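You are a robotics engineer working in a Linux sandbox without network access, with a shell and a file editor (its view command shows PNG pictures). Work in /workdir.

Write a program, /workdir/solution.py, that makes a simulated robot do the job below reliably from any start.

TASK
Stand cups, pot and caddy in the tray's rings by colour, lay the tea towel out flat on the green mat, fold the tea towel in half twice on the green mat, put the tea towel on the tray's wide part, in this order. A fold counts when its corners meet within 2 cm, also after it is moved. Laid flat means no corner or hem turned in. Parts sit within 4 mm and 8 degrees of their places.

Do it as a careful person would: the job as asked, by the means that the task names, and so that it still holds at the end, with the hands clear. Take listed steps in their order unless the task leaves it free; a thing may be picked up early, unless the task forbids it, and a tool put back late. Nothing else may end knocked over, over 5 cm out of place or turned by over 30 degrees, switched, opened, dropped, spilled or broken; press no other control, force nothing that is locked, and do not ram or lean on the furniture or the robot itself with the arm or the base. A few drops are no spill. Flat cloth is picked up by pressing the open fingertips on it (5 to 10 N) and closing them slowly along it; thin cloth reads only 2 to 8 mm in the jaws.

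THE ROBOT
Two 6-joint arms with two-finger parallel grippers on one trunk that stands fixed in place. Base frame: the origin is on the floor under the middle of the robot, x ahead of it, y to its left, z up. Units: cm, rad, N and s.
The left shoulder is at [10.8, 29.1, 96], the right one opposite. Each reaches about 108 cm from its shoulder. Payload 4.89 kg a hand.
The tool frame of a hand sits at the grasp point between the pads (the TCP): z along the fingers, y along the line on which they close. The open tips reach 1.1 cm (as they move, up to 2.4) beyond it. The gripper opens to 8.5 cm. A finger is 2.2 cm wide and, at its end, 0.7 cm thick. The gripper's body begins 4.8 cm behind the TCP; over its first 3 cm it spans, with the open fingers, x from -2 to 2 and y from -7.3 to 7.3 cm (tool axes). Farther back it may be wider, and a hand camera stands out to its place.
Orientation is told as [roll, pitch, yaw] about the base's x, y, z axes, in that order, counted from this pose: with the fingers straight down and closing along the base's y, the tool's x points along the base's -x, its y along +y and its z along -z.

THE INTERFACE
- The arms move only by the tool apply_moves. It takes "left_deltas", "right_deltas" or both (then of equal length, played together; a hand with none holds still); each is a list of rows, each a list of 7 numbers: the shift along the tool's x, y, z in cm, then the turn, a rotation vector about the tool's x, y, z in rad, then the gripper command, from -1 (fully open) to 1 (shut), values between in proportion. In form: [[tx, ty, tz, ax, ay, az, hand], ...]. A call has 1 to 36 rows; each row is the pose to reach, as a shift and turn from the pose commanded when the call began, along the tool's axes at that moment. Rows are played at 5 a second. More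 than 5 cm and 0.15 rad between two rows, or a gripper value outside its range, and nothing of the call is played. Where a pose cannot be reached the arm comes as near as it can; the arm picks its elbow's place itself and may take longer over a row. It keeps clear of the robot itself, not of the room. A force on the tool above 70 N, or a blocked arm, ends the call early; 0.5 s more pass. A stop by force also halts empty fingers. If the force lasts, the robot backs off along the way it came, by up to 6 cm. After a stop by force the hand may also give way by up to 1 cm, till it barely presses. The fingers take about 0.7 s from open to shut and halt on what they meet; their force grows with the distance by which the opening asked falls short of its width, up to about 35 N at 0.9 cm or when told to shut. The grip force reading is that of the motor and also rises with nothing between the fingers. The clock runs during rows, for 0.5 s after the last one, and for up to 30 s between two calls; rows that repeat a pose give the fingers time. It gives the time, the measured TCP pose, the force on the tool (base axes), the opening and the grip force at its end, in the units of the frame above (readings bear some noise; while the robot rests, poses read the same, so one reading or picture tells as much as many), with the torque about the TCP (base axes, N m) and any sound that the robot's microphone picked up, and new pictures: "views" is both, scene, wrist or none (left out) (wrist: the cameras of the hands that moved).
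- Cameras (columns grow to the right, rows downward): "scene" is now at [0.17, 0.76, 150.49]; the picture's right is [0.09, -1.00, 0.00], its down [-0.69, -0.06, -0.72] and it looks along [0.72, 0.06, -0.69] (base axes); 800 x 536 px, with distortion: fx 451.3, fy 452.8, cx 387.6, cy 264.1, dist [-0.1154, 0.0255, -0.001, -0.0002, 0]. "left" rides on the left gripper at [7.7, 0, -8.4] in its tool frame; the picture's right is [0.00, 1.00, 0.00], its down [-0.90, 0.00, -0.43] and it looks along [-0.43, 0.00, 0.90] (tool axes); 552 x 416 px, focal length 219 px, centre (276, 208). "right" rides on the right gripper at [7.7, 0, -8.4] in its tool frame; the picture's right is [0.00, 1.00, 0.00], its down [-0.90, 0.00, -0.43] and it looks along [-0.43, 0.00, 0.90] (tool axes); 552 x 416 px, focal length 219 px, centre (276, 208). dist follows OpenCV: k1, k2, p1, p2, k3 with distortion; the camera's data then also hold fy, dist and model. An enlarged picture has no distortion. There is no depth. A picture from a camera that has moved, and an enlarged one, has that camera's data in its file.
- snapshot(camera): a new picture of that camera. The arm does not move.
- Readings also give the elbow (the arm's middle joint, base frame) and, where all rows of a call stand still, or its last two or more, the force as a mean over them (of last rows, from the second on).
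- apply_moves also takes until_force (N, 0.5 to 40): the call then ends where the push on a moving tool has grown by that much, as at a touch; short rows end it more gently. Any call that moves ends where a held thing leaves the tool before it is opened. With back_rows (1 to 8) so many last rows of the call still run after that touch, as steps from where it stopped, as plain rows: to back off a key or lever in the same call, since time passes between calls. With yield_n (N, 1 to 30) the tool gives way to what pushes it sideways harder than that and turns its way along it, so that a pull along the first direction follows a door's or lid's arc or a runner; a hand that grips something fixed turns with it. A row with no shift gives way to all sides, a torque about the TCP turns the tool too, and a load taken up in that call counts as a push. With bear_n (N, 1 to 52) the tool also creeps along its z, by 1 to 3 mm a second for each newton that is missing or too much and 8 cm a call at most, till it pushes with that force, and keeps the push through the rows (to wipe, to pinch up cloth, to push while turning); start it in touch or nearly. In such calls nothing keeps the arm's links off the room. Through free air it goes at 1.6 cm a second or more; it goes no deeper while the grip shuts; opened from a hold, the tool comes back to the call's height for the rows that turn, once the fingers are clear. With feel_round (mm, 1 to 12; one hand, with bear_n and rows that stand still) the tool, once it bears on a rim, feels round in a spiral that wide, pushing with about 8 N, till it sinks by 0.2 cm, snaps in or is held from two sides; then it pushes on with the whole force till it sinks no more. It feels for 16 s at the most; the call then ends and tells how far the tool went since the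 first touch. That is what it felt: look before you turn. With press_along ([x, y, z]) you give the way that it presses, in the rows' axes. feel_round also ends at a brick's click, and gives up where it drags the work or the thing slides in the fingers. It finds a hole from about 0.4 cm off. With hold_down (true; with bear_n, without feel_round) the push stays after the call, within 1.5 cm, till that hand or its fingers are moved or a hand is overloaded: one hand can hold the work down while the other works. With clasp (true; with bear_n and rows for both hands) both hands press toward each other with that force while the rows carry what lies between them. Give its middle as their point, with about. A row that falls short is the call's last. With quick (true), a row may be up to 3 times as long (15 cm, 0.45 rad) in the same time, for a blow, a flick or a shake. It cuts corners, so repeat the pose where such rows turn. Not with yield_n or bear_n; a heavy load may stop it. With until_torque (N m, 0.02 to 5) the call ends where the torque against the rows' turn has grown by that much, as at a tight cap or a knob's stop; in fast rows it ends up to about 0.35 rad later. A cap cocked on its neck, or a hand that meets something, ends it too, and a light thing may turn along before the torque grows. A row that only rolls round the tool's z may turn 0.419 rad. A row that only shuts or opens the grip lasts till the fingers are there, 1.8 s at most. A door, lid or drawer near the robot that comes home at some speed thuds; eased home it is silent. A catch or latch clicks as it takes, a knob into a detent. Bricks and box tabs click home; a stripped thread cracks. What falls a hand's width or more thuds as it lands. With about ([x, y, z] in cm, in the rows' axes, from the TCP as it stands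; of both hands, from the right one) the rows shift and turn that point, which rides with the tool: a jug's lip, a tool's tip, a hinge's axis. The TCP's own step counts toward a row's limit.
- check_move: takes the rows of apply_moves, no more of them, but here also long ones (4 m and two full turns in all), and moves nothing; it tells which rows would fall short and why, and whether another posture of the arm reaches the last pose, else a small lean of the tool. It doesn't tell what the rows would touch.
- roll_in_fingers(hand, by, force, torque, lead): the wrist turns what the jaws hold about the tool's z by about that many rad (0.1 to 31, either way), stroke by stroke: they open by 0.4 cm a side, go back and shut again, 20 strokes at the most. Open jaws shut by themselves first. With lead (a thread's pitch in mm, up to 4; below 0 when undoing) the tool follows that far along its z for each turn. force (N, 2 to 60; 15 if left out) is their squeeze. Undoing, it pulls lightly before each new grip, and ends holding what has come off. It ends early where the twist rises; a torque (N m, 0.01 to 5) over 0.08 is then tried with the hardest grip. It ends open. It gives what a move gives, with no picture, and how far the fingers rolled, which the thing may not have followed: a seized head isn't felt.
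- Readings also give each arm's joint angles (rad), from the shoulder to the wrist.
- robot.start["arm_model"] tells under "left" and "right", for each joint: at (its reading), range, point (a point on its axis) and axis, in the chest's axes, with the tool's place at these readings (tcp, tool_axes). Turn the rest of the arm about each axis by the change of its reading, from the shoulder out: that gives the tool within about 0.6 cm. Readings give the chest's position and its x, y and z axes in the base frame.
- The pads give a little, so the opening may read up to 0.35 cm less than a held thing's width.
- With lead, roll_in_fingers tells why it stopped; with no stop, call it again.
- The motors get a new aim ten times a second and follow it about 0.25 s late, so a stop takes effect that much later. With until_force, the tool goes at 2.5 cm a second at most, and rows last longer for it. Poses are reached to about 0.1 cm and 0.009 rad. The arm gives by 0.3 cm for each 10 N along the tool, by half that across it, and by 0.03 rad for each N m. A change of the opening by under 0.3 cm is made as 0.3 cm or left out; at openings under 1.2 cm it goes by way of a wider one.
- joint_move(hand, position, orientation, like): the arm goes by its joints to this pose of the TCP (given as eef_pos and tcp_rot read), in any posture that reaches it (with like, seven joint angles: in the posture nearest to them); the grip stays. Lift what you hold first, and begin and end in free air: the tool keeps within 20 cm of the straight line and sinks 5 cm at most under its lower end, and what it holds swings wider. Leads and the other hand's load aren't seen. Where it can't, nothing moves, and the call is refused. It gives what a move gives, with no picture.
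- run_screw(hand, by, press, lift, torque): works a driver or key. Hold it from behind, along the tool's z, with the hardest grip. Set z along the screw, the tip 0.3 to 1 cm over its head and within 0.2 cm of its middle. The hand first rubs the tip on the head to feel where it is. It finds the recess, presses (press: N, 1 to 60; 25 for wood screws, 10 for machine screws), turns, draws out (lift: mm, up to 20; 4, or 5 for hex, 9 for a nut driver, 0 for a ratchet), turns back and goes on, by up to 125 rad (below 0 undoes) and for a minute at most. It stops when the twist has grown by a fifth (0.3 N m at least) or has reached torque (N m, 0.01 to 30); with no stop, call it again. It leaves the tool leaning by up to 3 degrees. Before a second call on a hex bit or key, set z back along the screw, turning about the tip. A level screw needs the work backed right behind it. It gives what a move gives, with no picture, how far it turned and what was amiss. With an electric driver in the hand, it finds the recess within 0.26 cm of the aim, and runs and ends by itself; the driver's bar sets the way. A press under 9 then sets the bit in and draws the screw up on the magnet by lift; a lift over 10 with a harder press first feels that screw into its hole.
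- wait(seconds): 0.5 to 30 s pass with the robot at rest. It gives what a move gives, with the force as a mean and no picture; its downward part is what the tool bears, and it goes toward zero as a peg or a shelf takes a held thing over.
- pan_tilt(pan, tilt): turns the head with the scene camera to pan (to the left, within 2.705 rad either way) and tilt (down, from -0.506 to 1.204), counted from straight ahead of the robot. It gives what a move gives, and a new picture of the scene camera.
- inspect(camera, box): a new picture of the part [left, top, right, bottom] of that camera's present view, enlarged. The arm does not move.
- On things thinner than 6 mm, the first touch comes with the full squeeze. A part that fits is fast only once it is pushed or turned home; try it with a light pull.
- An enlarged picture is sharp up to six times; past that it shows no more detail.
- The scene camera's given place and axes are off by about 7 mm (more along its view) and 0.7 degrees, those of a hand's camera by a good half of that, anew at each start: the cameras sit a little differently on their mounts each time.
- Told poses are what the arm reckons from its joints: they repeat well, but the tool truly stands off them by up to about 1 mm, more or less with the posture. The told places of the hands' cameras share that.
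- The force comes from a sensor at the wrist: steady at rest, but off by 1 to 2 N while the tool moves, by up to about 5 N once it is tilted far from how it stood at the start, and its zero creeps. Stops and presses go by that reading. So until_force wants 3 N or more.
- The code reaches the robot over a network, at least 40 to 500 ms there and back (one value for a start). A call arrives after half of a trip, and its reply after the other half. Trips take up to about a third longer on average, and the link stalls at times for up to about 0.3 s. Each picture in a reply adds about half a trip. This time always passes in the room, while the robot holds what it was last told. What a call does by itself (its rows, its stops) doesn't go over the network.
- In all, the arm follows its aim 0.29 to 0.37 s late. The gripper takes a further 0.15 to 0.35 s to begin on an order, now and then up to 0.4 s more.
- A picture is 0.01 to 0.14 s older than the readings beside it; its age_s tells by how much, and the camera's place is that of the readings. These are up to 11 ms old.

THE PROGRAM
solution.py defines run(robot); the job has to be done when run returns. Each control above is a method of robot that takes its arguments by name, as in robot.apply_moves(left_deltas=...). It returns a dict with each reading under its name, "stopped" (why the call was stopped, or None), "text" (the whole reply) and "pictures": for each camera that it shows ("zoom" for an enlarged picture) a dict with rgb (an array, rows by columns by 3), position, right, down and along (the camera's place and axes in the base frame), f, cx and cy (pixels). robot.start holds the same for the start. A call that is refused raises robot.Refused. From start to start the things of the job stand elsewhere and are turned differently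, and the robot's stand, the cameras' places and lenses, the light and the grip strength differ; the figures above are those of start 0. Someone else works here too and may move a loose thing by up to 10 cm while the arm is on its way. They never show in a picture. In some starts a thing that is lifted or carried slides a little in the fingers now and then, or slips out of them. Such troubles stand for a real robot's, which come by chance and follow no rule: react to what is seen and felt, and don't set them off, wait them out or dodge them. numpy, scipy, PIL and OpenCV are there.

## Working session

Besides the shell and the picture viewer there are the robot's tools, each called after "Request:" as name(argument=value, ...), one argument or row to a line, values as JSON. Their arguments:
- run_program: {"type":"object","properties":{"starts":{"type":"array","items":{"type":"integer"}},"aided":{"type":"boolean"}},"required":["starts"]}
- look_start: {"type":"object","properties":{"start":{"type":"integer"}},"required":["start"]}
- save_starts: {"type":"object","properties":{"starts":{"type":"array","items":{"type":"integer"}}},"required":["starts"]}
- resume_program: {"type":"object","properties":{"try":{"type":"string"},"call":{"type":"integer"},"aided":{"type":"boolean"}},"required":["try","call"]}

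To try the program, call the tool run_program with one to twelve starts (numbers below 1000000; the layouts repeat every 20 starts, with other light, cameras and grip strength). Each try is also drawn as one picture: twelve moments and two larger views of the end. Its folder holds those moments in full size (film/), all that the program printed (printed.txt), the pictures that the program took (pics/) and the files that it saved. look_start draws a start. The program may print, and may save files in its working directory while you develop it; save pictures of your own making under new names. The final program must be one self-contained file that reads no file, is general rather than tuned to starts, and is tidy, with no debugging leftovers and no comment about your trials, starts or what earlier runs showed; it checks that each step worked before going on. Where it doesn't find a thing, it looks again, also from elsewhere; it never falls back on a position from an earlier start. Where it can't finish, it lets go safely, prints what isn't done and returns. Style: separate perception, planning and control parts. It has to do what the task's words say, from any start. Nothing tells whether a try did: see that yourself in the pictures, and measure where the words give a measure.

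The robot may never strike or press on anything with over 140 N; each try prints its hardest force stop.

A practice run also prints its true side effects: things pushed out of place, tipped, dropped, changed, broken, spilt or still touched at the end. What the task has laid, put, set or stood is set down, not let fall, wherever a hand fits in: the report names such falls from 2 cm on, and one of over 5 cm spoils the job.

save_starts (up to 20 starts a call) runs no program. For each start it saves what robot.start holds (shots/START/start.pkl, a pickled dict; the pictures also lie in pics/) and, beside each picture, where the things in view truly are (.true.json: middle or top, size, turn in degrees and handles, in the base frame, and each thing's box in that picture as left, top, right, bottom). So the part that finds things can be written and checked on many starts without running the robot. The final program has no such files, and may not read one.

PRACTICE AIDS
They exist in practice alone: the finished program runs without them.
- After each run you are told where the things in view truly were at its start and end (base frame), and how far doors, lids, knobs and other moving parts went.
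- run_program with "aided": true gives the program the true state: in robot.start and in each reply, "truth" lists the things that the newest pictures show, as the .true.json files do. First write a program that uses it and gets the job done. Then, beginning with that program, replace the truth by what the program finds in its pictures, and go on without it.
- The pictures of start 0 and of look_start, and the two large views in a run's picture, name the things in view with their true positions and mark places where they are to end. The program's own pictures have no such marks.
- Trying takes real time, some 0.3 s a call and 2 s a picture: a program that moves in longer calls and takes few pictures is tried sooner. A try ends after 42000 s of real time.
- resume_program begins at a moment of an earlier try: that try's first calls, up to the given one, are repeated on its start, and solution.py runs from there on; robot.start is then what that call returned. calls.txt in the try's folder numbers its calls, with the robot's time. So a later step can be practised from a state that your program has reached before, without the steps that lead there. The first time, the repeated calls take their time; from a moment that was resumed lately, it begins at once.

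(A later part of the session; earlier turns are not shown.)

```bash
cd /workdir; cat src/00_head.py src/10_geometry.py src/20_camera.py src/24_outlines.py src/26_things.py
```

```text
"""Sets a tea tray: cups, pot and caddy go into their rings, then the tea towel is spread on
the green mat, folded in half twice and laid on the tray's wide part.

Parts: geometry, perception, planning, control, and the job's steps. Units are cm, rad and N,
in the robot's base frame.
"""
import functools
import itertools
import math
from dataclasses import dataclass, replace

import cv2
import numpy as np
from scipy import ndimage, optimize
from scipy.spatial.transform import Rotation



# ======================================================================================
# Geometry
# ======================================================================================

AHEAD, LEFTWARD, UP = np.array([1.0, 0.0]), np.array([0.0, 1.0]), np.array([0.0, 0.0, 1.0])
TOOL_DOWN = np.diag([-1.0, 1.0, -1.0])


def unit(vector):
    vector = np.asarray(vector, float)
    return vector / max(np.linalg.norm(vector), 1e-9)


def distance(a, b):
    return float(np.linalg.norm(np.asarray(a, float) - np.asarray(b, float)))


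def heading(angle):
    return np.array([math.cos(angle), math.sin(angle)])


def angle_of(vector):
    return math.atan2(vector[1], vector[0])


def left_of(vector):
    return np.array([-vector[1], vector[0]])


def rotated(vector, angle):
    return vector[0] * heading(angle) + vector[1] * left_of(heading(angle))


def wrap(angle):
    return (angle + math.pi) % (2 * math.pi) - math.pi


def turn_between(first, second):
    return wrap(angle_of(second) - angle_of(first))


def at_height(xy, z):
    """Points of the plane (any leading shape) as 3D points at height z."""
    xy = np.asarray(xy, float)[..., :2]
    return np.concatenate([xy, np.broadcast_to(z, xy.shape[:-1])[..., None]], axis=-1)


def turn(rotation_vector):
    return Rotation.from_rotvec(rotation_vector).as_matrix()


@dataclass
class Pose:
    """A hand's pose: fingers down, turned by yaw, then leaned the way `lean` points and by
    as many rad as it is long. The jaws close across the yaw's heading; the camera sits behind."""
    position: np.ndarray
    yaw: float = 0.0
    lean: np.ndarray = (0.0, 0.0)

    def __post_init__(self):
        self.position, self.lean = np.array(self.position, float), np.array(self.lean, float)
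        self.axes = turn(at_height(-left_of(self.lean), 0.0)) @ turn(self.yaw * UP) @ TOOL_DOWN

    @classmethod
    def placing(cls, tool_point, place, yaw, lean):
        """The pose that puts a point given in tool axes at a place."""
        return cls(place - cls(np.zeros(3), yaw, lean).axes @ tool_point, yaw, lean)

    @classmethod
    def from_axes(cls, position, axes, yaw_near):
        lean = unit(axes[:2, 2]) * math.acos(min(1.0, -axes[2, 2]))
        upright = turn(at_height(left_of(lean), 0.0)) @ axes
        return cls(position, yaw_near + wrap(angle_of(-upright[:, 0]) - yaw_near), lean)

    def place_of(self, tool_points):
        return self.position + np.asarray(tool_points, float) @ self.axes.T

    def shifted(self, shift):
        return Pose(self.position + shift, self.yaw, self.lean)

    def raised_to(self, z):
        return Pose(at_height(self.position, z), self.yaw, self.lean)

    def taken_along(self, frame):
        """Where the pose comes to be if the origin is moved and turned to a frame (x, y, angle)."""
        position = at_height(frame[:2] + rotated(self.position, frame[2]), self.position[2])
        return Pose(position, self.yaw + frame[2], rotated(self.lean, frame[2]))

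    def toward(self, other, share):
        return Pose(self.position + share * (other.position - self.position),
                    self.yaw + share * (other.yaw - self.yaw),
                    self.lean + share * (other.lean - self.lean))

    def turn_to(self, other):
        """An upper bound on the angle turned on the way to another pose."""
        return abs(other.yaw - self.yaw) + distance(other.lean, self.lean)

    def gap_to(self, other):
        return distance(self.position, other.position) + 5.0 * self.turn_to(other)


@dataclass
class Rectangle:
    centre: np.ndarray
    along: np.ndarray
    length: float
    width: float

    @classmethod
    def around(cls, points):
        """The smallest rectangle round the points; `along` follows its longer side."""
        centre, (first, second), degrees = cv2.minAreaRect(np.float32(points))
        along = heading(math.radians(degrees))
        if first < second:
            first, second, along = second, first, left_of(along)
        return cls(np.array(centre), along, first, second)

    def point(self, along, across):
        """The point at these shares (-1 to 1) of the half length and half width."""
        return (self.centre + along * self.length / 2 * self.along
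                + across * self.width / 2 * left_of(self.along))

    def corners(self, grown=0.0):
        return np.array([self.point(a, b) + grown * (a * self.along + b * left_of(self.along))
                         for a, b in ((-1, -1), (1, -1), (1, 1), (-1, 1))])

    def margin(self, points):
        """How far inside the outline each point lies; negative outside."""
        offset = np.asarray(points, float)[..., :2] - self.centre
        return np.minimum(self.length / 2 - np.abs(offset @ self.along),
                          self.width / 2 - np.abs(offset @ left_of(self.along)))


@dataclass
class Quadrangle:
    """Four corners: near right, far right, far left, near left."""
    corners: np.ndarray

    @classmethod
    def fitting(cls, points):
        """The quadrangle whose sides pass closest to the points of an outline."""
        rough = Rectangle.around(points).corners()
        rough = np.roll(rough, -np.argmin(rough.sum(axis=1)), axis=0)
        fit = optimize.least_squares(lambda values: cls(values.reshape(4, 2)).margin(points),
                                     rough.ravel(), loss="soft_l1", f_scale=0.2)
        return cls(fit.x.reshape(4, 2))

    @property
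    def sides(self):
        return list(zip(self.corners, np.roll(self.corners, -1, axis=0)))

    @property
    def depths(self):
        """The lengths of the right and of the left side."""
        return np.array([distance(*side) for side in self.sides[0::2]])

    @property
    def breadths(self):
        """The lengths of the far and of the near side."""
        return np.array([distance(*side) for side in self.sides[1::2]])

    @property
    def diagonals(self):
        """Both diagonals, the shorter one first, each as its left end and its right end."""
        return sorted((self.corners[[2, 0]], self.corners[[3, 1]]), key=lambda ends: distance(*ends))

    @property
    def heading(self):
        """The direction from the near side's middle to the far side's."""
        return angle_of(self.point(1, 0) - self.point(-1, 0))

    @property
    def bearing(self):
        """The direction from the right side's middle to the left side's."""
        return angle_of(self.point(0, 1) - self.point(0, -1))

    @property
    def skew(self):
        return distance(*self.diagonals[1]) - distance(*self.diagonals[0])

    def point(self, ahead, aside):
        """The point at these shares (-1 to 1) of the way from the middle to the far and left side."""
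        return np.array([(1 + a * ahead) * (1 + b * aside) / 4
                         for a, b in ((-1, -1), (1, -1), (1, 1), (-1, 1))]) @ self.corners

    def margin(self, points):
        """How far inside the outline each point lies; negative outside."""
        return np.min([(points - a) @ left_of(unit(b - a)) for a, b in self.sides], axis=0)

    def misfit(self, points):
        """How far at most an outline strays from the sides, away from the corners."""
        away = np.linalg.norm(points[:, None] - self.corners, axis=2).min(axis=1) > 6.0
        return np.abs(self.margin(points[away])).max(initial=0.0)


# ======================================================================================
# Perception: cameras
# ======================================================================================

FULLY_OPEN = 8.5


class View:
    """One picture with its camera's pose and lens; for a hand camera, the jaws' opening too."""

    def __init__(self, picture, mount=np.zeros(6), white=np.ones(3), opening=None):
        told_axes = np.array([picture["right"], picture["down"], picture["along"]], float).T
        self.axes = told_axes @ turn(mount[3:])
        self.position = np.array(picture["position"], float) + told_axes @ mount[:3]
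        self.focal = np.array([picture["f"], picture.get("fy", picture["f"])], float)
        self.centre = np.array([picture["cx"], picture["cy"]], float) - 0.5
        self.distortion = np.array(picture.get("dist", np.zeros(5)), float)
        self.raw, self.white, self.opening = picture["rgb"], white, opening

    def rgb(self):
        """The picture without the camera's colour cast."""
        return np.float32(self.raw / self.white)

    def project(self, points):
        """Pixels of the points, and whether each is in the picture and clear of the hand."""
        local = (np.asarray(points, float) - self.position) @ self.axes
        flat = local[..., :2] / np.maximum(local[..., 2:], 1e-3)
        x, y = flat[..., 0], flat[..., 1]
        seen = (local[..., 2] > 0) & (x * x + y * y < 2.5)
        if self.opening is not None:
            seen &= ~self.behind_hand(x, y)
        if self.distortion.any():
            k1, k2, p1, p2, k3 = self.distortion
            r2 = np.minimum(x * x + y * y, 2.5)
            radial = 1 + r2 * (k1 + r2 * (k2 + r2 * k3))
            flat = np.stack([x * radial + 2 * p1 * x * y + p2 * (r2 + 2 * x * x),
                             y * radial + p1 * (r2 + 2 * y * y) + 2 * p2 * x * y], axis=-1)
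        pixels = flat * self.focal + self.centre
        seen &= ((pixels >= 0) & (pixels <= np.array(self.raw.shape[1::-1]) - 1)).all(axis=-1)
        return pixels, seen

    def behind_hand(self, x, y):
        """Whether the hand that carries this camera hides these directions of view."""
        gap = 0.087 * self.opening / 2 - 0.05
        outer = gap + 0.2 + 1.2 * np.maximum(y - 0.12, 0) + 2.0 * np.maximum(y - 0.3, 0)
        return (y > 0.68) | ((y > 0.12) & (np.abs(x) > gap) & (np.abs(x) < outer))

    def sample(self, image, points):
        """Values of an image of this view at the points, and which of them are seen."""
        pixels, seen = self.project(points)
        listed = np.float32(pixels).reshape(-1, 2)
        padded = np.resize(listed, (-(-len(listed) // 1024), 1024, 2))
        values = cv2.remap(image, padded, None, cv2.INTER_LINEAR)
        values = values.reshape(-1, *image.shape[2:])[:len(listed)]
        return values.reshape(seen.shape + image.shape[2:]), seen


class TopView:
    """A rectangular piece of a level plane as if seen from straight above."""

    def __init__(self, view, low, high, z, cell):
        self.low, self.cell = np.asarray(low, float), cell
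        shape = np.ceil((np.asarray(high) - self.low) / cell).astype(int)
        self.grid = self.place(np.moveaxis(np.indices(shape), 0, -1))
        self.rgb, self.seen = view.sample(view.rgb, at_height(self.grid, z))

    def place(self, index):
        return self.low + np.asarray(index) * self.cell

    def lookup(self, image, points):
        """Values of an image on this grid at the nearest cells; zero beyond its border."""
        index = np.rint((np.asarray(points)[..., :2] - self.low) / self.cell).astype(int)
        inside = ((index >= 0) & (index < image.shape[:2])).all(axis=-1)
        index = index * inside[..., None]
        return image[index[..., 0], index[..., 1]] * inside


def chroma(rgb):
    """Log ratios green to red and blue to green: colour apart from brightness."""
    logs = np.log(np.maximum(rgb, 0) + 6.0)
    return logs[..., 1] - logs[..., 0], logs[..., 2] - logs[..., 1]


def is_green(rgb):
    over_red, blue_over = chroma(rgb)
    return (over_red > 0.1) & (blue_over < 0.02)


def is_blue(rgb):
    over_red, blue_over = chroma(rgb)
    return (blue_over > 0.2) & (over_red > 0.1)


def is_red(rgb):
    over_red, blue_over = chroma(rgb)
    return (over_red < -0.55) & (blue_over > -0.45)


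def is_white(rgb):
    over_red, blue_over = chroma(rgb)
    return (np.abs(over_red + 0.03) < 0.13) & (np.abs(blue_over + 0.02) < 0.15)


def is_wood(rgb):
    over_red, blue_over = chroma(rgb)
    return (np.abs(over_red + 0.2) < 0.17) & (np.abs(blue_over + 0.42) < 0.28)


def is_brownish(rgb):
    return chroma(rgb)[1] < -0.1


def white_of(colours):
    """A camera's colour cast, from colours of which the brighter ones are truly white."""
    colours = np.float32(colours).reshape(-1, 3)
    unclipped = colours[colours.max(axis=1) < 245]
    colours = unclipped if len(unclipped) > 20 else colours
    bright = colours[colours.min(axis=1) >= np.percentile(colours.min(axis=1), 85)]
    return np.median(bright / np.maximum(bright.mean(axis=1, keepdims=True), 1), axis=0)


def disc(radius):
    size = 2 * int(round(radius)) + 1
    return cv2.getStructuringElement(cv2.MORPH_ELLIPSE, (size, size))


def opened(mask, radius):
    return cv2.morphologyEx(np.uint8(mask), cv2.MORPH_OPEN, disc(radius)) > 0


def closed(mask, radius):
    return cv2.morphologyEx(np.uint8(mask), cv2.MORPH_CLOSE, disc(radius)) > 0


def heaviest_patch(mask, weight=None):
    """The connected part of a mask with the most cells, or with the most weight."""
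    labels, count = ndimage.label(mask)
    if count == 0:
        return mask
    sums = np.bincount(labels.ravel(), (mask if weight is None else weight & mask).ravel())
    return (labels == np.argmax(sums)) & mask


# ======================================================================================
# Perception: matching the outlines of known shapes to a picture's edges
# ======================================================================================

class Edges:
    """The colour edges of a view, blurred to about `grain` cm at the distance of `near`."""

    def __init__(self, view, near, grain):
        self.view = view
        self.pixels_per_cm = view.focal[0] / distance(view.position, near)
        blur = max(0.8, grain * self.pixels_per_cm)
        smooth = cv2.GaussianBlur(np.log(view.rgb + 25.0), (0, 0), max(0.8, blur / 2))
        dx, dy = (cv2.Sobel(smooth, cv2.CV_32F, *order) for order in ((1, 0), (0, 1)))
        tensor = np.dstack([(dx * dx + dy * dy).sum(axis=2), (dx * dx - dy * dy).sum(axis=2),
                            2 * (dx * dy).sum(axis=2)])
        self.tensor = cv2.GaussianBlur(tensor, (0, 0), blur / 2)
        noise = 1.5 * np.median(self.tensor[..., 0]) + 1e-4
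        self.direction = np.float32(self.tensor[..., 1:] / (self.tensor[..., :1] + noise))

    def normals(self, points, tangents):
        step = self.view.project(points + 0.05 * tangents)[0] - self.view.project(points)[0]
        step /= np.maximum(np.linalg.norm(step, axis=-1, keepdims=True), 1e-9)
        return np.stack([-step[..., 1], step[..., 0]], axis=-1)
< truncated lines 381-458 >
...(view, cloud, count):
    """Points and tangents along the outer outline of a convex cloud of points."""
    local = (cloud - view.position) @ view.axes
    if local[:, 2].min() < 1:
        return np.zeros((0, 3)), np.zeros((0, 3))
    flat = np.float32(1000 * local[:, :2] / local[:, 2:])
    order = cv2.convexHull(flat, returnPoints=False)[:, 0]
    order = np.append(order, order[0])
    travelled = np.r_[0, np.cumsum(np.linalg.norm(np.diff(flat[order], axis=0), axis=1))]
    stations = (np.arange(count) + 0.5) * travelled[-1] / count
    piece = np.searchsorted(travelled, stations) - 1
    share = (stations - travelled[piece]) / np.diff(travelled)[piece]
    steps = np.diff(cloud[order], axis=0)[piece]
    return (cloud[order[piece]] + share[:, None] * steps,
            steps / np.linalg.norm(steps, axis=1, keepdims=True))


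def joined(outlines):
    return tuple(np.concatenate(part) for part in zip(*outlines))


def square_of_shifts(reach, step, heights=(0.0,)):
    line = np.arange(-reach, reach + step / 2, step)
    return np.array(list(itertools.product(line, line, heights)))


# ======================================================================================
# Perception: cups, pot, caddy and tray
# ======================================================================================

@dataclass(frozen=True)
class Kind:
    """A round thing: its body's profile, the circles seen on its top and the bands round its
    flank, all as (height, radius)."""
    name: str
    count: int
    has_colour: object
    height: float
    profile: tuple
    tops: tuple
    bands: tuple = ()

    @property
    def radius(self):
        return max(radius for _, radius in self.profile)


CUP = Kind("cup", 2, is_green, 5.2, ((0, 2.05), (0.6, 2.22), (2, 2.65), (3.5, 2.76), (5.13, 2.8)),
           ((5.13, 2.8), (5.13, 2.48)))
POT = Kind("pot", 1, is_white, 5.7, ((0, 2.33), (0.8, 2.55), (1.7, 2.68), (2.6, 2.72), (4.24, 2.62)),
           ((4.24, 2.62), (5.45, 0.61)))
CADDY = Kind("caddy", 1, is_red, 5.7, ((0, 2.33), (4.9, 2.45), (5.68, 2.45)), ((5.68, 2.45),))
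KINDS = (CUP, POT, CADDY)


@dataclass(eq=False)
class Thing:
    """Its axis points from foot to top; the score (up to 1) tells how well it fits the pictures."""
    kind: Kind
    foot: np.ndarray
    axis: np.ndarray
    score: float = 0.0

    @property
    def middle(self):
        return self.foot + self.kind.height / 2 * self.axis

    @property
    def tilt(self):
        return math.acos(np.clip(self.axis[2], -1.0, 1.0))

    def moved(self, shift, rotation_vector=np.zeros(3)):
        """The thing after a shift and a turn about its middle."""
        axis = turn(rotation_vector) @ self.axis
        return Thing(self.kind, self.middle + shift - self.kind.height / 2 * axis, axis)

    def outline(self, view):
        """Points and tangents of the edges that a camera sees on it."""
        kind, camera_height = self.kind, (view.position - self.foot) @ self.axis
        parts = [silhouette(view, circles(self.foot, self.axis, kind.profile, 48)[0], 40)]
        ends = kind.tops if camera_height > kind.height else kind.profile[:camera_height < 0]
        parts += [circles(self.foot, self.axis, [end], round(8 * end[1]) + 4) for end in ends]
        points, tangents = circles(self.foot, self.axis, kind.bands, 32)
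        facing = np.cross(tangents, self.axis) @ unit(view.position - self.middle) > 0.3
        return joined(parts + [(points[facing], tangents[facing])])


@dataclass
class Tray:
    """The tray; `yaw` points from its rings to its wide part."""
    centre: np.ndarray
    yaw: float
    table_z: float

    HALF, WALL, HEIGHT, FLOOR = 14.2, 0.6, 1.95, 0.6
    RING_ROW, RING_PITCH, RING_HEIGHT, RING_RADII = 10.16, 6.8, 1.32, (2.51, 2.96)
    DIVIDER = (6.17, 6.67)

    @property
    def floor_z(self):
        return self.table_z + self.FLOOR

    @property
    def footprint(self):
        return Rectangle(self.centre, heading(self.yaw), 2 * self.HALF, 2 * self.HALF)

    @property
    def wide_part(self):
        inner, divider = self.HALF - self.WALL, self.DIVIDER[0]
        return Rectangle(self.centre + (inner - divider) / 2 * heading(self.yaw),
                         left_of(heading(self.yaw)), 2 * inner, inner + divider)

    def seat(self, ring):
        """The middle of a ring's floor."""
        ahead = heading(self.yaw)
        return at_height(self.centre - self.RING_ROW * ahead
                         + (ring - 1.5) * self.RING_PITCH * left_of(ahead), self.floor_z)

    def ground_at(self, xy):
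        return self.floor_z if self.footprint.margin(xy) > 0 else self.table_z

    def outline(self, fine=True):
        """The top edges of rings and walls, or only their middle lines."""
        def edges_of(pair):
            return pair if fine else [np.mean(pair)]

        ahead = at_height(heading(self.yaw), 0.0)
        aside = np.cross(UP, ahead)
        top = at_height(self.centre, self.table_z + self.HEIGHT)
        rounds = [(self.RING_HEIGHT - self.FLOOR, radius) for radius in edges_of(self.RING_RADII)]
        parts = [circles(self.seat(ring), UP, rounds, 24) for ring in range(4)]
        walls = [(sign * offset * out, run) for out, run in ((ahead, aside), (aside, ahead))
                 for sign in (-1, 1) for offset in edges_of((self.HALF - self.WALL, self.HALF))]
        walls += [(-offset * ahead, aside) for offset in edges_of(self.DIVIDER)]
        stations = np.linspace(-12, 12, 14)[:, None]
        parts += [(top + middle + stations * run, np.tile(run, (14, 1))) for middle, run in walls]
        return joined(parts)


def hidden_by(view, points, things):
    """Which points lie behind any of the things, as a camera sees them."""
    hidden = np.zeros(len(points), bool)
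    for thing in things:
        for centre in thing.foot + np.arange(0.0, thing.kind.height + 0.6)[:, None] * thing.axis:
            share = (centre[2] - points[:, 2]) / (view.position[2] - points[:, 2])
            crossing = points + share[:, None] * (view.position - points)
            near = np.linalg.norm(crossing - centre, axis=1) < thing.kind.radius + 0.3
            hidden |= near & (share > 0)
    return hidden


def refine_tray(views, tray, things=(), reach=0.8):
    """The tray's exact pose near a guess, and how well it fits (0 to 1)."""
    def posed(pose):
        return Tray(pose[:2], pose[2] / 10, tray.table_z)

    def outline_in(view, pose):
        points, tangents = posed(pose).outline()
        shown = ~hidden_by(view, points, things) & view.project(points)[1]
        return points[shown], tangents[shown]

    def moved(points, pose, change):
        pivot = at_height(pose[:2], 0.0)
        return (points - pivot) @ turn(change[2] / 10 * UP).T + pivot + at_height(change, 0.0)

    def best_near(edge_maps, pose, span, step):
        shifts, options = square_of_shifts(span, step), []
        for twist in np.arange(-span, span + step / 2, step):
            scores = best_agreement(edge_maps, lambda view: outline_in(view, pose + twist * UP),
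                                    shifts)
            options.append((scores.max(), pose + shifts[np.argmax(scores)] + twist * UP))
        return max(options, key=lambda option: option[0])

    edge_maps = [Edges(view, at_height(tray.centre, tray.table_z), 0.05) for view in views]
    pose = best_near(edge_maps, np.r_[tray.centre, 10 * tray.yaw], reach, 0.1)[1]
    pose = fit_outline(edge_maps, outline_in, moved, pose, (0.18, 0.12))
    return posed(pose), best_near(edge_maps, pose, 0.0, 1.0)[0]


def find_tray(views, low, high, z):
    """The tray within a region, or None."""
    tops = [TopView(view, low, high, z + 1.2, 0.5) for view in views]
    wood = np.mean([np.float32(is_wood(top.rgb) & top.seen) for top in tops], axis=0)
    inside, around = disc(27), disc(42) - np.pad(disc(36), 6)
    density = (cv2.filter2D(wood, -1, inside / inside.sum(), borderType=cv2.BORDER_CONSTANT)
               - cv2.filter2D(wood, -1, around / around.sum(), borderType=cv2.BORDER_CONSTANT) / 2)
    centre = tops[0].place(np.unravel_index(np.argmax(density), density.shape))
    edge_maps = [Edges(view, at_height(centre, z), 0.4) for view in views]
    shifts, options = square_of_shifts(6.0, 0.5), []
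    for yaw in np.radians(np.arange(0, 360, 3)):
        outline = Tray(centre, yaw, z).outline(fine=False)
        scores = best_agreement(edge_maps, lambda view: outline, shifts)
        options.append((scores.max(), Tray(centre + shifts[np.argmax(scores), :2], yaw, z)))
    tray, fit = refine_tray(views, max(options, key=lambda option: option[0])[1])
    return tray if fit > 0.35 else None


def ring_kinds(views, tray):
    """The kind of thing whose colour each ring's floor has; None if they don't make the set."""
    votes = np.zeros((4, len(KINDS)))
    for view, ring in itertools.product(views, range(4)):
        colours, seen = view.sample(view.rgb, tray.seat(ring) + square_of_shifts(1.0, 0.5))
        votes[ring] += [(kind.has_colour(colours) & seen).sum() for kind in KINDS]
    kinds = [KINDS[index] for index in np.argmax(votes, axis=1)]
    return kinds if all(kinds.count(kind) == kind.count for kind in KINDS) else None


def colour_share(views, thing, shifts=np.zeros((1, 3))):
    """How much of a thing's flank has its kind's colour in the views, for each shift of it."""
    matching, shown = np.zeros(len(shifts)), np.zeros(len(shifts))
    for view in views:
        aside = unit(np.cross(thing.axis, view.position - thing.middle))
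        spots = np.array([thing.foot + 1.6 * np.cross(aside, thing.axis) + step * aside + z * thing.axis
                          for step in (-1.2, 0.0, 1.2) for z in (2.0, 3.3)])
        colours, seen = view.sample(view.rgb, spots[:, None] + shifts)
        matching += (thing.kind.has_colour(colours) & seen).sum(axis=0)
        shown += seen.sum(axis=0)
    return matching / np.maximum(shown, 6)


def best_shifted(edge_maps, thing, shifts):
    """The thing at that of the shifts at which it fits best."""
    scores = best_agreement(edge_maps, thing.outline, shifts)
    return replace(thing.moved(shifts[np.argmax(scores)]), score=float(scores.max()))


def by_score(things):
    return sorted(things, key=lambda thing: -thing.score)


def fit_thing(edge_maps, thing, freedoms, reaches):
    """Fits a thing to the edges by motions that combine the freedoms (rows of shift and turn)."""
    def posed(amounts):
        return thing.moved(*np.split(amounts @ freedoms, 2))

    def moved(points, amounts, change):
        middle, (shift, rotation) = posed(amounts).middle, np.split(change @ freedoms, 2)
        return middle + shift + (points - middle) @ turn(rotation).T

    amounts = fit_outline(edge_maps, lambda view, amounts: posed(amounts).outline(view), moved,
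                          np.zeros(len(freedoms)), reaches)
    return best_shifted(edge_maps, posed(amounts), np.zeros((1, 3)))


def refine_place(views, thing, reach):
    """A thing's exact place near a guess that has its height and its axis right."""
    edge_maps = [Edges(view, thing.foot, 0.06) for view in views]
    return fit_thing(edge_maps, best_shifted(edge_maps, thing, square_of_shifts(reach, 0.1)),
                     np.eye(6)[:2], (0.2, 0.12))


def refine_pose(views, thing, ends=(0.0, math.pi)):
    """A thing's exact pose near a rough guess, which may also have its ends the wrong way round."""
    coarse, fine = ([Edges(view, thing.foot, grain) for view in views] for grain in (0.15, 0.06))
    sideways, shifts = square_to(thing.axis), square_of_shifts(0.6, 0.3, (-0.6, -0.3, 0.0, 0.3, 0.6))
    options = []
    for end in ends:
        turned = thing.moved(0.0, end * sideways[0])
        guesses = [best_shifted(coarse, turned.moved(0.0, tilt[:2] @ sideways), shifts)
                   for tilt in square_of_shifts(0.3, 0.15)]
        options += [fit_thing(fine, guess, np.diag([1, 1, 1, 0.3, 0.3, 0.3]), (0.3, 0.2, 0.12))
                    for guess in by_score(guesses)[:2]]
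    return by_score(options)[0]


def refine_held(view, meant, pose):
    """The exact pose of a thing in the jaws, in which it may have slid down and swung."""
    coarse, fine = ([Edges(view, meant.foot, grain)] for grain in (0.12, 0.06))
    closing, ahead = pose.axes[:, 1], np.cross(pose.axes[:, 1], UP)
    shifts = np.array([a * ahead + b * closing - c * UP for a, b, c in itertools.product(
        np.arange(-1.6, 1.7, 0.2), (-0.15, 0.0, 0.15), np.arange(-0.4, 3.3, 0.2))])
    guesses = [best_shifted(coarse, meant.moved(0.0, swing * closing), shifts)
               for swing in np.arange(-0.9, 0.91, 0.1)]
    freedoms = np.vstack([np.eye(6)[:3], np.r_[0, 0, 0, 0.3 * closing]])
    return by_score(fit_thing(fine, guess, freedoms, (0.2, 0.12)) for guess in by_score(guesses)[:3])[0]


def search_poses(views, models, shifts, region, tray):
    """Rough poses in a region at which any of the models fits, the likeliest first.

    The models rest at the origin; they are tried at the shifts round the points of a grid.
    """
    (low, high), block, found = region, np.ptp(shifts[:, 0]), []
    edge_maps = [Edges(view, at_height((low + high) / 2, tray.table_z), 0.22) for view in views]
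    for xy in itertools.product(*(np.arange(a + block / 2, b, block) for a, b in zip(low, high))):
        for model in models:
            thing = model.moved(at_height(xy, tray.ground_at(xy)))
            likely = shifts[colour_share(views, thing, shifts) > 0.45]
            if len(likely):
                found.append(best_shifted(edge_maps, thing, likely))
    return apart(found)[:models[0].kind.count + 3]


def search_upright(views, kind, region, tray):
    roughs = search_poses(views, [Thing(kind, np.zeros(3), UP)], square_of_shifts(2.4, 0.3), region, tray)
    return [refine_place(views, Thing(kind, at_height(rough.foot, tray.ground_at(rough.foot)), UP), 0.5)
            for rough in roughs]


def search_tipped(views, kind, region, tray):
    models = [Thing(kind, (kind.radius - kind.height / 2) * UP, UP).moved(0.0, tilt * at_height(way, 0.0))
              for tilt, count in ((0.75, 8), (1.5, 14))
              for way in map(heading, np.arange(count) * 2 * math.pi / count)]
    roughs = search_poses(views, models, square_of_shifts(3.2, 0.4, (0.0, 0.6)), region, tray)
    return [refine_pose(views, rough) for rough in roughs]


def apart(things):
    """The things by falling score, without those that overlap a better one."""
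    kept = []
    for thing in by_score(things):
        if all(distance(thing.middle[:2], other.middle[:2]) > 4.2 for other in kept):
            kept.append(thing)
    return kept


def find_things(views, region, tray):
    """The cups, pot and caddy in a region; some may be missing."""
    found = apart(thing for kind in KINDS for thing in search_upright(views, kind, region, tray))
    return [thing for kind in KINDS
            for thing in [other for other in found if other.kind is kind][:kind.count]]
```

```bash
cd /workdir; sed -n 20,104p src/24_outlines.py; cat src/40_reach.py src/42_grasps.py
```

```text
        self.direction = np.float32(self.tensor[..., 1:] / (self.tensor[..., :1] + noise))

    def normals(self, points, tangents):
        step = self.view.project(points + 0.05 * tangents)[0] - self.view.project(points)[0]
        step /= np.maximum(np.linalg.norm(step, axis=-1, keepdims=True), 1e-9)
        return np.stack([-step[..., 1], step[..., 0]], axis=-1)

    @staticmethod
    def doubled(normals):
        x, y = normals[..., 0], normals[..., 1]
        return np.stack([x * x - y * y, 2 * x * y], axis=-1)

    def agreement(self, points, tangents, shifts):
        """For each shift of an outline: summed edge agreement, and how many points are seen."""
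        wanted = self.doubled(self.normals(points, tangents))
        found, seen = self.view.sample(self.direction, points + shifts[:, None])
        return ((found * wanted).sum(axis=-1) * seen).sum(axis=-1), seen.sum(axis=-1)

    def nearest(self, points, tangents, reach):
        """The strongest edge within reach across each outline point: pixel, normal, weight."""
        pixels, seen = self.view.project(points)
        normals = self.normals(points, tangents)
        offsets = np.linspace(-1, 1, 25) * max(reach * self.pixels_per_cm, 1.5)
        lines = np.float32(pixels[:, None] + offsets[:, None] * normals[:, None])
        wanted = self.doubled(normals)[:, None]
        across = (cv2.remap(self.tensor, lines, None, cv2.INTER_CUBIC)[..., 1:] * wanted).sum(-1)
        aligned = (cv2.remap(self.direction, lines, None, cv2.INTER_LINEAR) * wanted).sum(-1)
        peaks = (across >= np.roll(across, 1, axis=1)) & (across >= np.roll(across, -1, axis=1))
        peaks[:, [0, -1]] = False
        merit = peaks * np.maximum(across, 0) ** 0.25 * (1.2 - (offsets / offsets[-1]) ** 2)
        rows, best = np.arange(len(points)), np.argmax(merit, axis=1)
        weights = np.maximum(aligned[rows, best], 0) * peaks[rows, best] * seen
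        return lines[rows, best], normals, weights


def best_agreement(edge_maps, outline_in, shifts):
    """Mean agreement (-1 to 1) of an outline over several views, for each shift."""
    total, count = np.zeros(len(shifts)), np.zeros(len(shifts))
    for edges in edge_maps:
        points, tangents = outline_in(edges.view)
        if len(points):
            agreement, seen = edges.agreement(points, tangents, shifts)
            total += agreement / len(points)
            count += seen / len(points)
    return total / np.maximum(count, 0.6 * len(edge_maps))


def fit_outline(edge_maps, outline_in, moved, pose, reaches):
    """Refines a pose. outline_in(view, pose) gives the outline's points and tangents there,
    and moved(points, pose, change) the same points after a small change of the pose."""
    pose = np.array(pose, float)
    for reach in reaches:
        matches = []
        for edges in edge_maps:
            points, tangents = outline_in(edges.view, pose)
            if len(points):
                matches.append((edges, points, *edges.nearest(points, tangents, reach)))

        def misfits(change):
            parts = [weights / edges.pixels_per_cm * (normals * (
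                edges.view.project(moved(points, pose, change))[0] - pixels)).sum(axis=1)
                for edges, points, pixels, normals, weights in matches]
            return np.concatenate(parts + [0.02 * change])

        pose = pose + optimize.least_squares(misfits, np.zeros(len(pose)), loss="cauchy",
                                             f_scale=reach / 4).x
    return pose


def square_to(axis):
    """Two directions that are square to an axis and to each other."""
    first = unit(np.cross(axis, np.eye(3)[np.argmin(np.abs(axis))]))
    return np.array([first, np.cross(axis, first)])


def circles(foot, axis, rounds, count):
    """Points and tangents of circles round an axis, each given by its height and radius."""
    angles = np.arange(count) * 2 * math.pi / count
    outward = np.stack([np.cos(angles), np.sin(angles)], axis=1) @ square_to(axis)
    points = [foot + height * axis + radius * outward for height, radius in rounds]
    return np.reshape(points, (-1, 3)), np.tile(np.cross(axis, outward), (len(rounds), 1))


def silhouette(view, cloud, count):
    """Points and tangents along the outer outline of a convex cloud of points."""


# ======================================================================================
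# Planning: what the arms reach, and the hand's shape
# ======================================================================================

HANDS = ("left", "right")
CAMERA_PLACE = np.array([7.7, 0.0, -8.4])
CAMERA_AXES = np.array([[0.0, 1.0, 0.0], [-0.903, 0.0, -0.43], [-0.43, 0.0, 0.903]])
CAMERA_AIM = np.array([-0.243, 0.0, 0.97])
FINGER_HALF_WIDTH, FINGER_THICKNESS = 1.1, 0.75
NEAREST_TIP_X = 46.0  # any nearer, and a hand that points ahead has its wrist at the trunk


class Trouble(Exception):
    """A step cannot go on as it was planned."""


class Arm:
    """Which poses one arm can take, from the robot's description of its joints."""

    def __init__(self, start, hand):
        model = start["arm_model"][hand]
        points, axes = np.array(model["point"], float), np.array(model["axis"], float)
        tcp, fingers = np.array(model["tcp"], float), np.array(model["tool_axes"][2], float)
        links = np.diff(points[[1, 3, 4]], axis=0)
        self.base = points[0] + start["chest position"]
        self.span = np.linalg.norm(np.cross(links, axes[1]), axis=1).sum()
        self.wrist_length = abs((points[6] - points[5]) @ axes[5])
        self.hand_length = (tcp - points[5]) @ fingers
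        self.side_offset = (tcp - self.hand_length * fingers - points[0]) @ axes[1]
        self.roll_limit = model["range"][6][1] - 0.15
        self.turns_yaw = np.array([axes[0, 2], 0, 0, 0, 0, 0, axes[6, 2]])

    def rough_yaw(self, joint_angles):
        """The hand's yaw with its whole turns, which the orientation alone doesn't tell."""
        return float(self.turns_yaw @ joint_angles)

    def outward(self, place):
        return unit(place[:2] - self.base[:2])

    def reaches(self, pose, spare=1.2):
        fingers = pose.axes[:, 2]
        wrist = pose.position - self.hand_length * fingers - self.base
        azimuth = angle_of(wrist) - math.asin(self.side_offset / max(math.hypot(*wrist[:2]), 20))
        hinge = at_height(left_of(heading(azimuth)), 0.0)
        forearm_end = wrist - self.wrist_length * unit(np.cross(fingers, hinge))
        stretch = np.linalg.norm(np.cross(forearm_end, hinge))
        return stretch < self.span - spare and abs(pose.yaw - azimuth) < self.roll_limit

    def placing(self, tool_point, place, yaw, lean=(0.0, 0.0)):
        """The pose that puts a tool point at a place, leaned outward as far as that takes."""
        for extra in np.arange(0.0, 1.2, 0.04):
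            pose = Pose.placing(tool_point, place, yaw, lean + extra * self.outward(place))
            if self.reaches(pose):
                return pose
        raise Trouble(f"{np.round(place)} is out of reach")

    def eased(self, pose):
        """The pose itself or, if it is a little too far, leaned outward about the fingertips."""
        if self.reaches(pose, 0.7):
            return pose
        return self.placing(SHUT_TIP, pose.place_of(SHUT_TIP), pose.yaw, pose.lean)

    def viewpoint(self, target, standoff, yaw=0.0, tilt=0.0):
        """A pose from which the hand's camera has the target in view, clear of the fingers."""
        return self.placing(CAMERA_PLACE + standoff * CAMERA_AIM, target, yaw, tilt * heading(yaw))


def tip_reach(opening):
    """How far the fingertips stand out beyond the TCP."""
    return math.sqrt(5.7 ** 2 - (opening / 2 - 0.5) ** 2) - 3.3


SHUT_TIP = tip_reach(0.0) * UP


def hand_shape(opening):
    """The hand as balls in tool axes: their centres and radii."""
    tip, inner = tip_reach(opening), opening / 2
    balls = [(x, side * (inner + y), tip - back, 0.0) for side in (-1, 1)
             for x in (-FINGER_HALF_WIDTH, 0.0, FINGER_HALF_WIDTH)
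             for y in (0.0, FINGER_THICKNESS) for back in (0.0, 1.2, 2.4, 3.6)]
    balls += [(x, side * (inner + y), tip - back, 0.7) for side in (-1, 1) for x in (-0.7, 0.7)
              for y, back in ((1.0, 4.4), (1.8, 5.4), (2.4, 6.8))]
    balls += [(0.0, y, -6.8, 2.0) for y in np.linspace(-inner - 1, inner + 1, 5)]
    balls += [(0.0, 0.0, z, 4.2) for z in (-11.0, -15.0, -19.0)] + [(0.0, 0.0, -24.0, 6.0)]
    balls += [(CAMERA_PLACE[0], y, CAMERA_PLACE[2] - 1.0, 2.8) for y in (-1.0, 1.0)]
    balls = np.array(balls)
    return balls[:, :3], balls[:, 3]


def path_rows(paths, pace):
    """Poses for each row along the hands' paths, evenly spaced and gentle at both ends."""
    rows = {hand: [] for hand in paths}
    legs = len(next(iter(paths.values()))) - 1
    for leg in range(legs):
        ends = {hand: path[leg:leg + 2] for hand, path in paths.items()}
        count = math.ceil(max(max(distance(a.position, b.position) / pace, a.turn_to(b) / 0.14)
                              for a, b in ends.values()) + 1e-6)
        marks = list(np.arange(1.0, count + 1))
        if count > 1:
            marks = [0.4] * (leg == 0) + marks[:-1] + [count - 0.4] * (leg == legs - 1) + marks[-1:]
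        for hand, (a, b) in ends.items():
            rows[hand] += [a.toward(b, mark / count) for mark in marks]
    return rows


# ======================================================================================
# Planning: how to hold a round thing on its way to a ring
# ======================================================================================

PAD_POINT = np.array([0.0, 0.0, 0.9])
CARRY_HEIGHT = 7.2
PICK_GAP, RELEASE_GAP, SQUEEZE = 1.6, 0.6, 0.7


@dataclass
class Grasp:
    """Jaws round an upright thing, leaned about their closing line so that it stays upright."""
    yaw: float
    lean: float
    lift: float = 0.0

    @property
    def foot_in_hand(self):
        """Where the thing's foot is meant to be, in tool axes."""
        sine, cosine = math.sin(self.lean), math.cos(self.lean)
        height = 1.95 + self.lift + cosine + FINGER_HALF_WIDTH * abs(sine)
        return PAD_POINT + height * np.array([sine, 0.0, cosine])

    def holding(self, tool_point, place):
        return Pose.placing(tool_point, place, self.yaw, self.lean * heading(self.yaw))

    def pose(self, foot):
        return self.holding(self.foot_in_hand, foot)


class Obstacles:
    """What stands on the table: the tray, upright things and the heaped towel."""

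    def __init__(self, tray, things, towel_spots):
        self.tray = tray
        self.posts = np.array([[*thing.foot[:2], thing.kind.radius, thing.foot[2] + thing.kind.height]
                               for thing in things]).reshape(-1, 4)
        self.soft_posts = np.array([[*spot, 1.5, tray.table_z + 5.0]
                                    for spot in towel_spots]).reshape(-1, 4)

    @staticmethod
    def room(aside, above):
        return np.hypot(np.maximum(aside, 0), np.maximum(above, 0)) + np.minimum(
            np.maximum(aside, above), 0)

    def room_to_posts(self, posts, centres, radii):
        aside = np.linalg.norm(centres[:, None, :2] - posts[:, :2], axis=2) - posts[:, 2]
        room = self.room(aside, centres[:, 2:] - posts[:, 3]) - radii[:, None]
        return room.min(initial=math.inf)

    def leave_room_for(self, pinch):
        """Whether a hand that pinches cloth is clear of the things and of the tray's walls."""
        centres, radii = hand_shape(pinch.opening)
        room = max(-self.tray.footprint.margin(pinch.spot), self.tray.wide_part.margin(pinch.spot))
        return (room > pinch.opening / 2 + 1.3
                and self.room_to_posts(self.posts, pinch.pose.place_of(centres), radii) > 0.5)

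    def crowding(self, pose, shape):
        """A cost for how near the hand comes to anything; infinite where it would touch."""
        centres, radii = pose.place_of(shape[0]), shape[1]
        heights = centres[:, 2] - self.tray.table_z
        to_tray = self.room(-self.tray.footprint.margin(centres), heights - Tray.HEIGHT)
        to_things = self.room_to_posts(self.posts, centres, radii)
        to_flats = (np.minimum(to_tray, heights) - radii).min()
        if min(to_things, to_flats) < 0.25:
            return math.inf
        return (0.5 / min(to_things, 1.8) + 0.1 / min(to_flats, 0.6)
                + 0.15 * max(0.0, -self.room_to_posts(self.soft_posts, centres, radii)))


def plan_carry(arm, thing, goal, obstacles):
    """The cheapest way to bring a thing to a goal: cost, grasp at its place, grasp at the goal."""
    def options(foot, gap, lean, lift):
        shape = hand_shape(2 * thing.kind.radius + gap)
        rise = (obstacles.tray.table_z + CARRY_HEIGHT - foot[2]) * UP
        for yaw in np.arange(-3.2, 3.2, 0.16):
            grasp = Grasp(yaw, lean, lift)
            pose = grasp.pose(foot)
            if arm.reaches(pose.shifted(rise), 1.5) and arm.reaches(pose, 1.5):
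                cost = obstacles.crowding(pose, shape) + 0.04 * abs(yaw)
                if cost < math.inf:
                    yield cost, grasp

    best = (math.inf, None, None)
    for lean, lift in sorted(itertools.product(np.arange(-0.9, 0.91, 0.1), (0.0, 0.6)),
                             key=lambda pair: abs(pair[0])):
        extra = 1.2 * lean ** 2 + 0.5 * lift
        if extra < best[0]:
            ends = itertools.product(options(thing.foot, PICK_GAP, lean, lift),
                                     options(goal, RELEASE_GAP, lean, lift))
            plans = [(extra + a + b + 0.06 * abs(pick.yaw - place.yaw), pick, place)
                     for (a, pick), (b, place) in ends]
            best = min(plans + [best], key=lambda plan: plan[0])
    return best


def ring_order(arm, tray):
    """The rings along their row from the far end on, so that the hand needn't reach over any."""
    far_first = distance(tray.seat(0), arm.base) > distance(tray.seat(3), arm.base)
    return (0, 1, 2, 3) if far_first else (3, 2, 1, 0)
```

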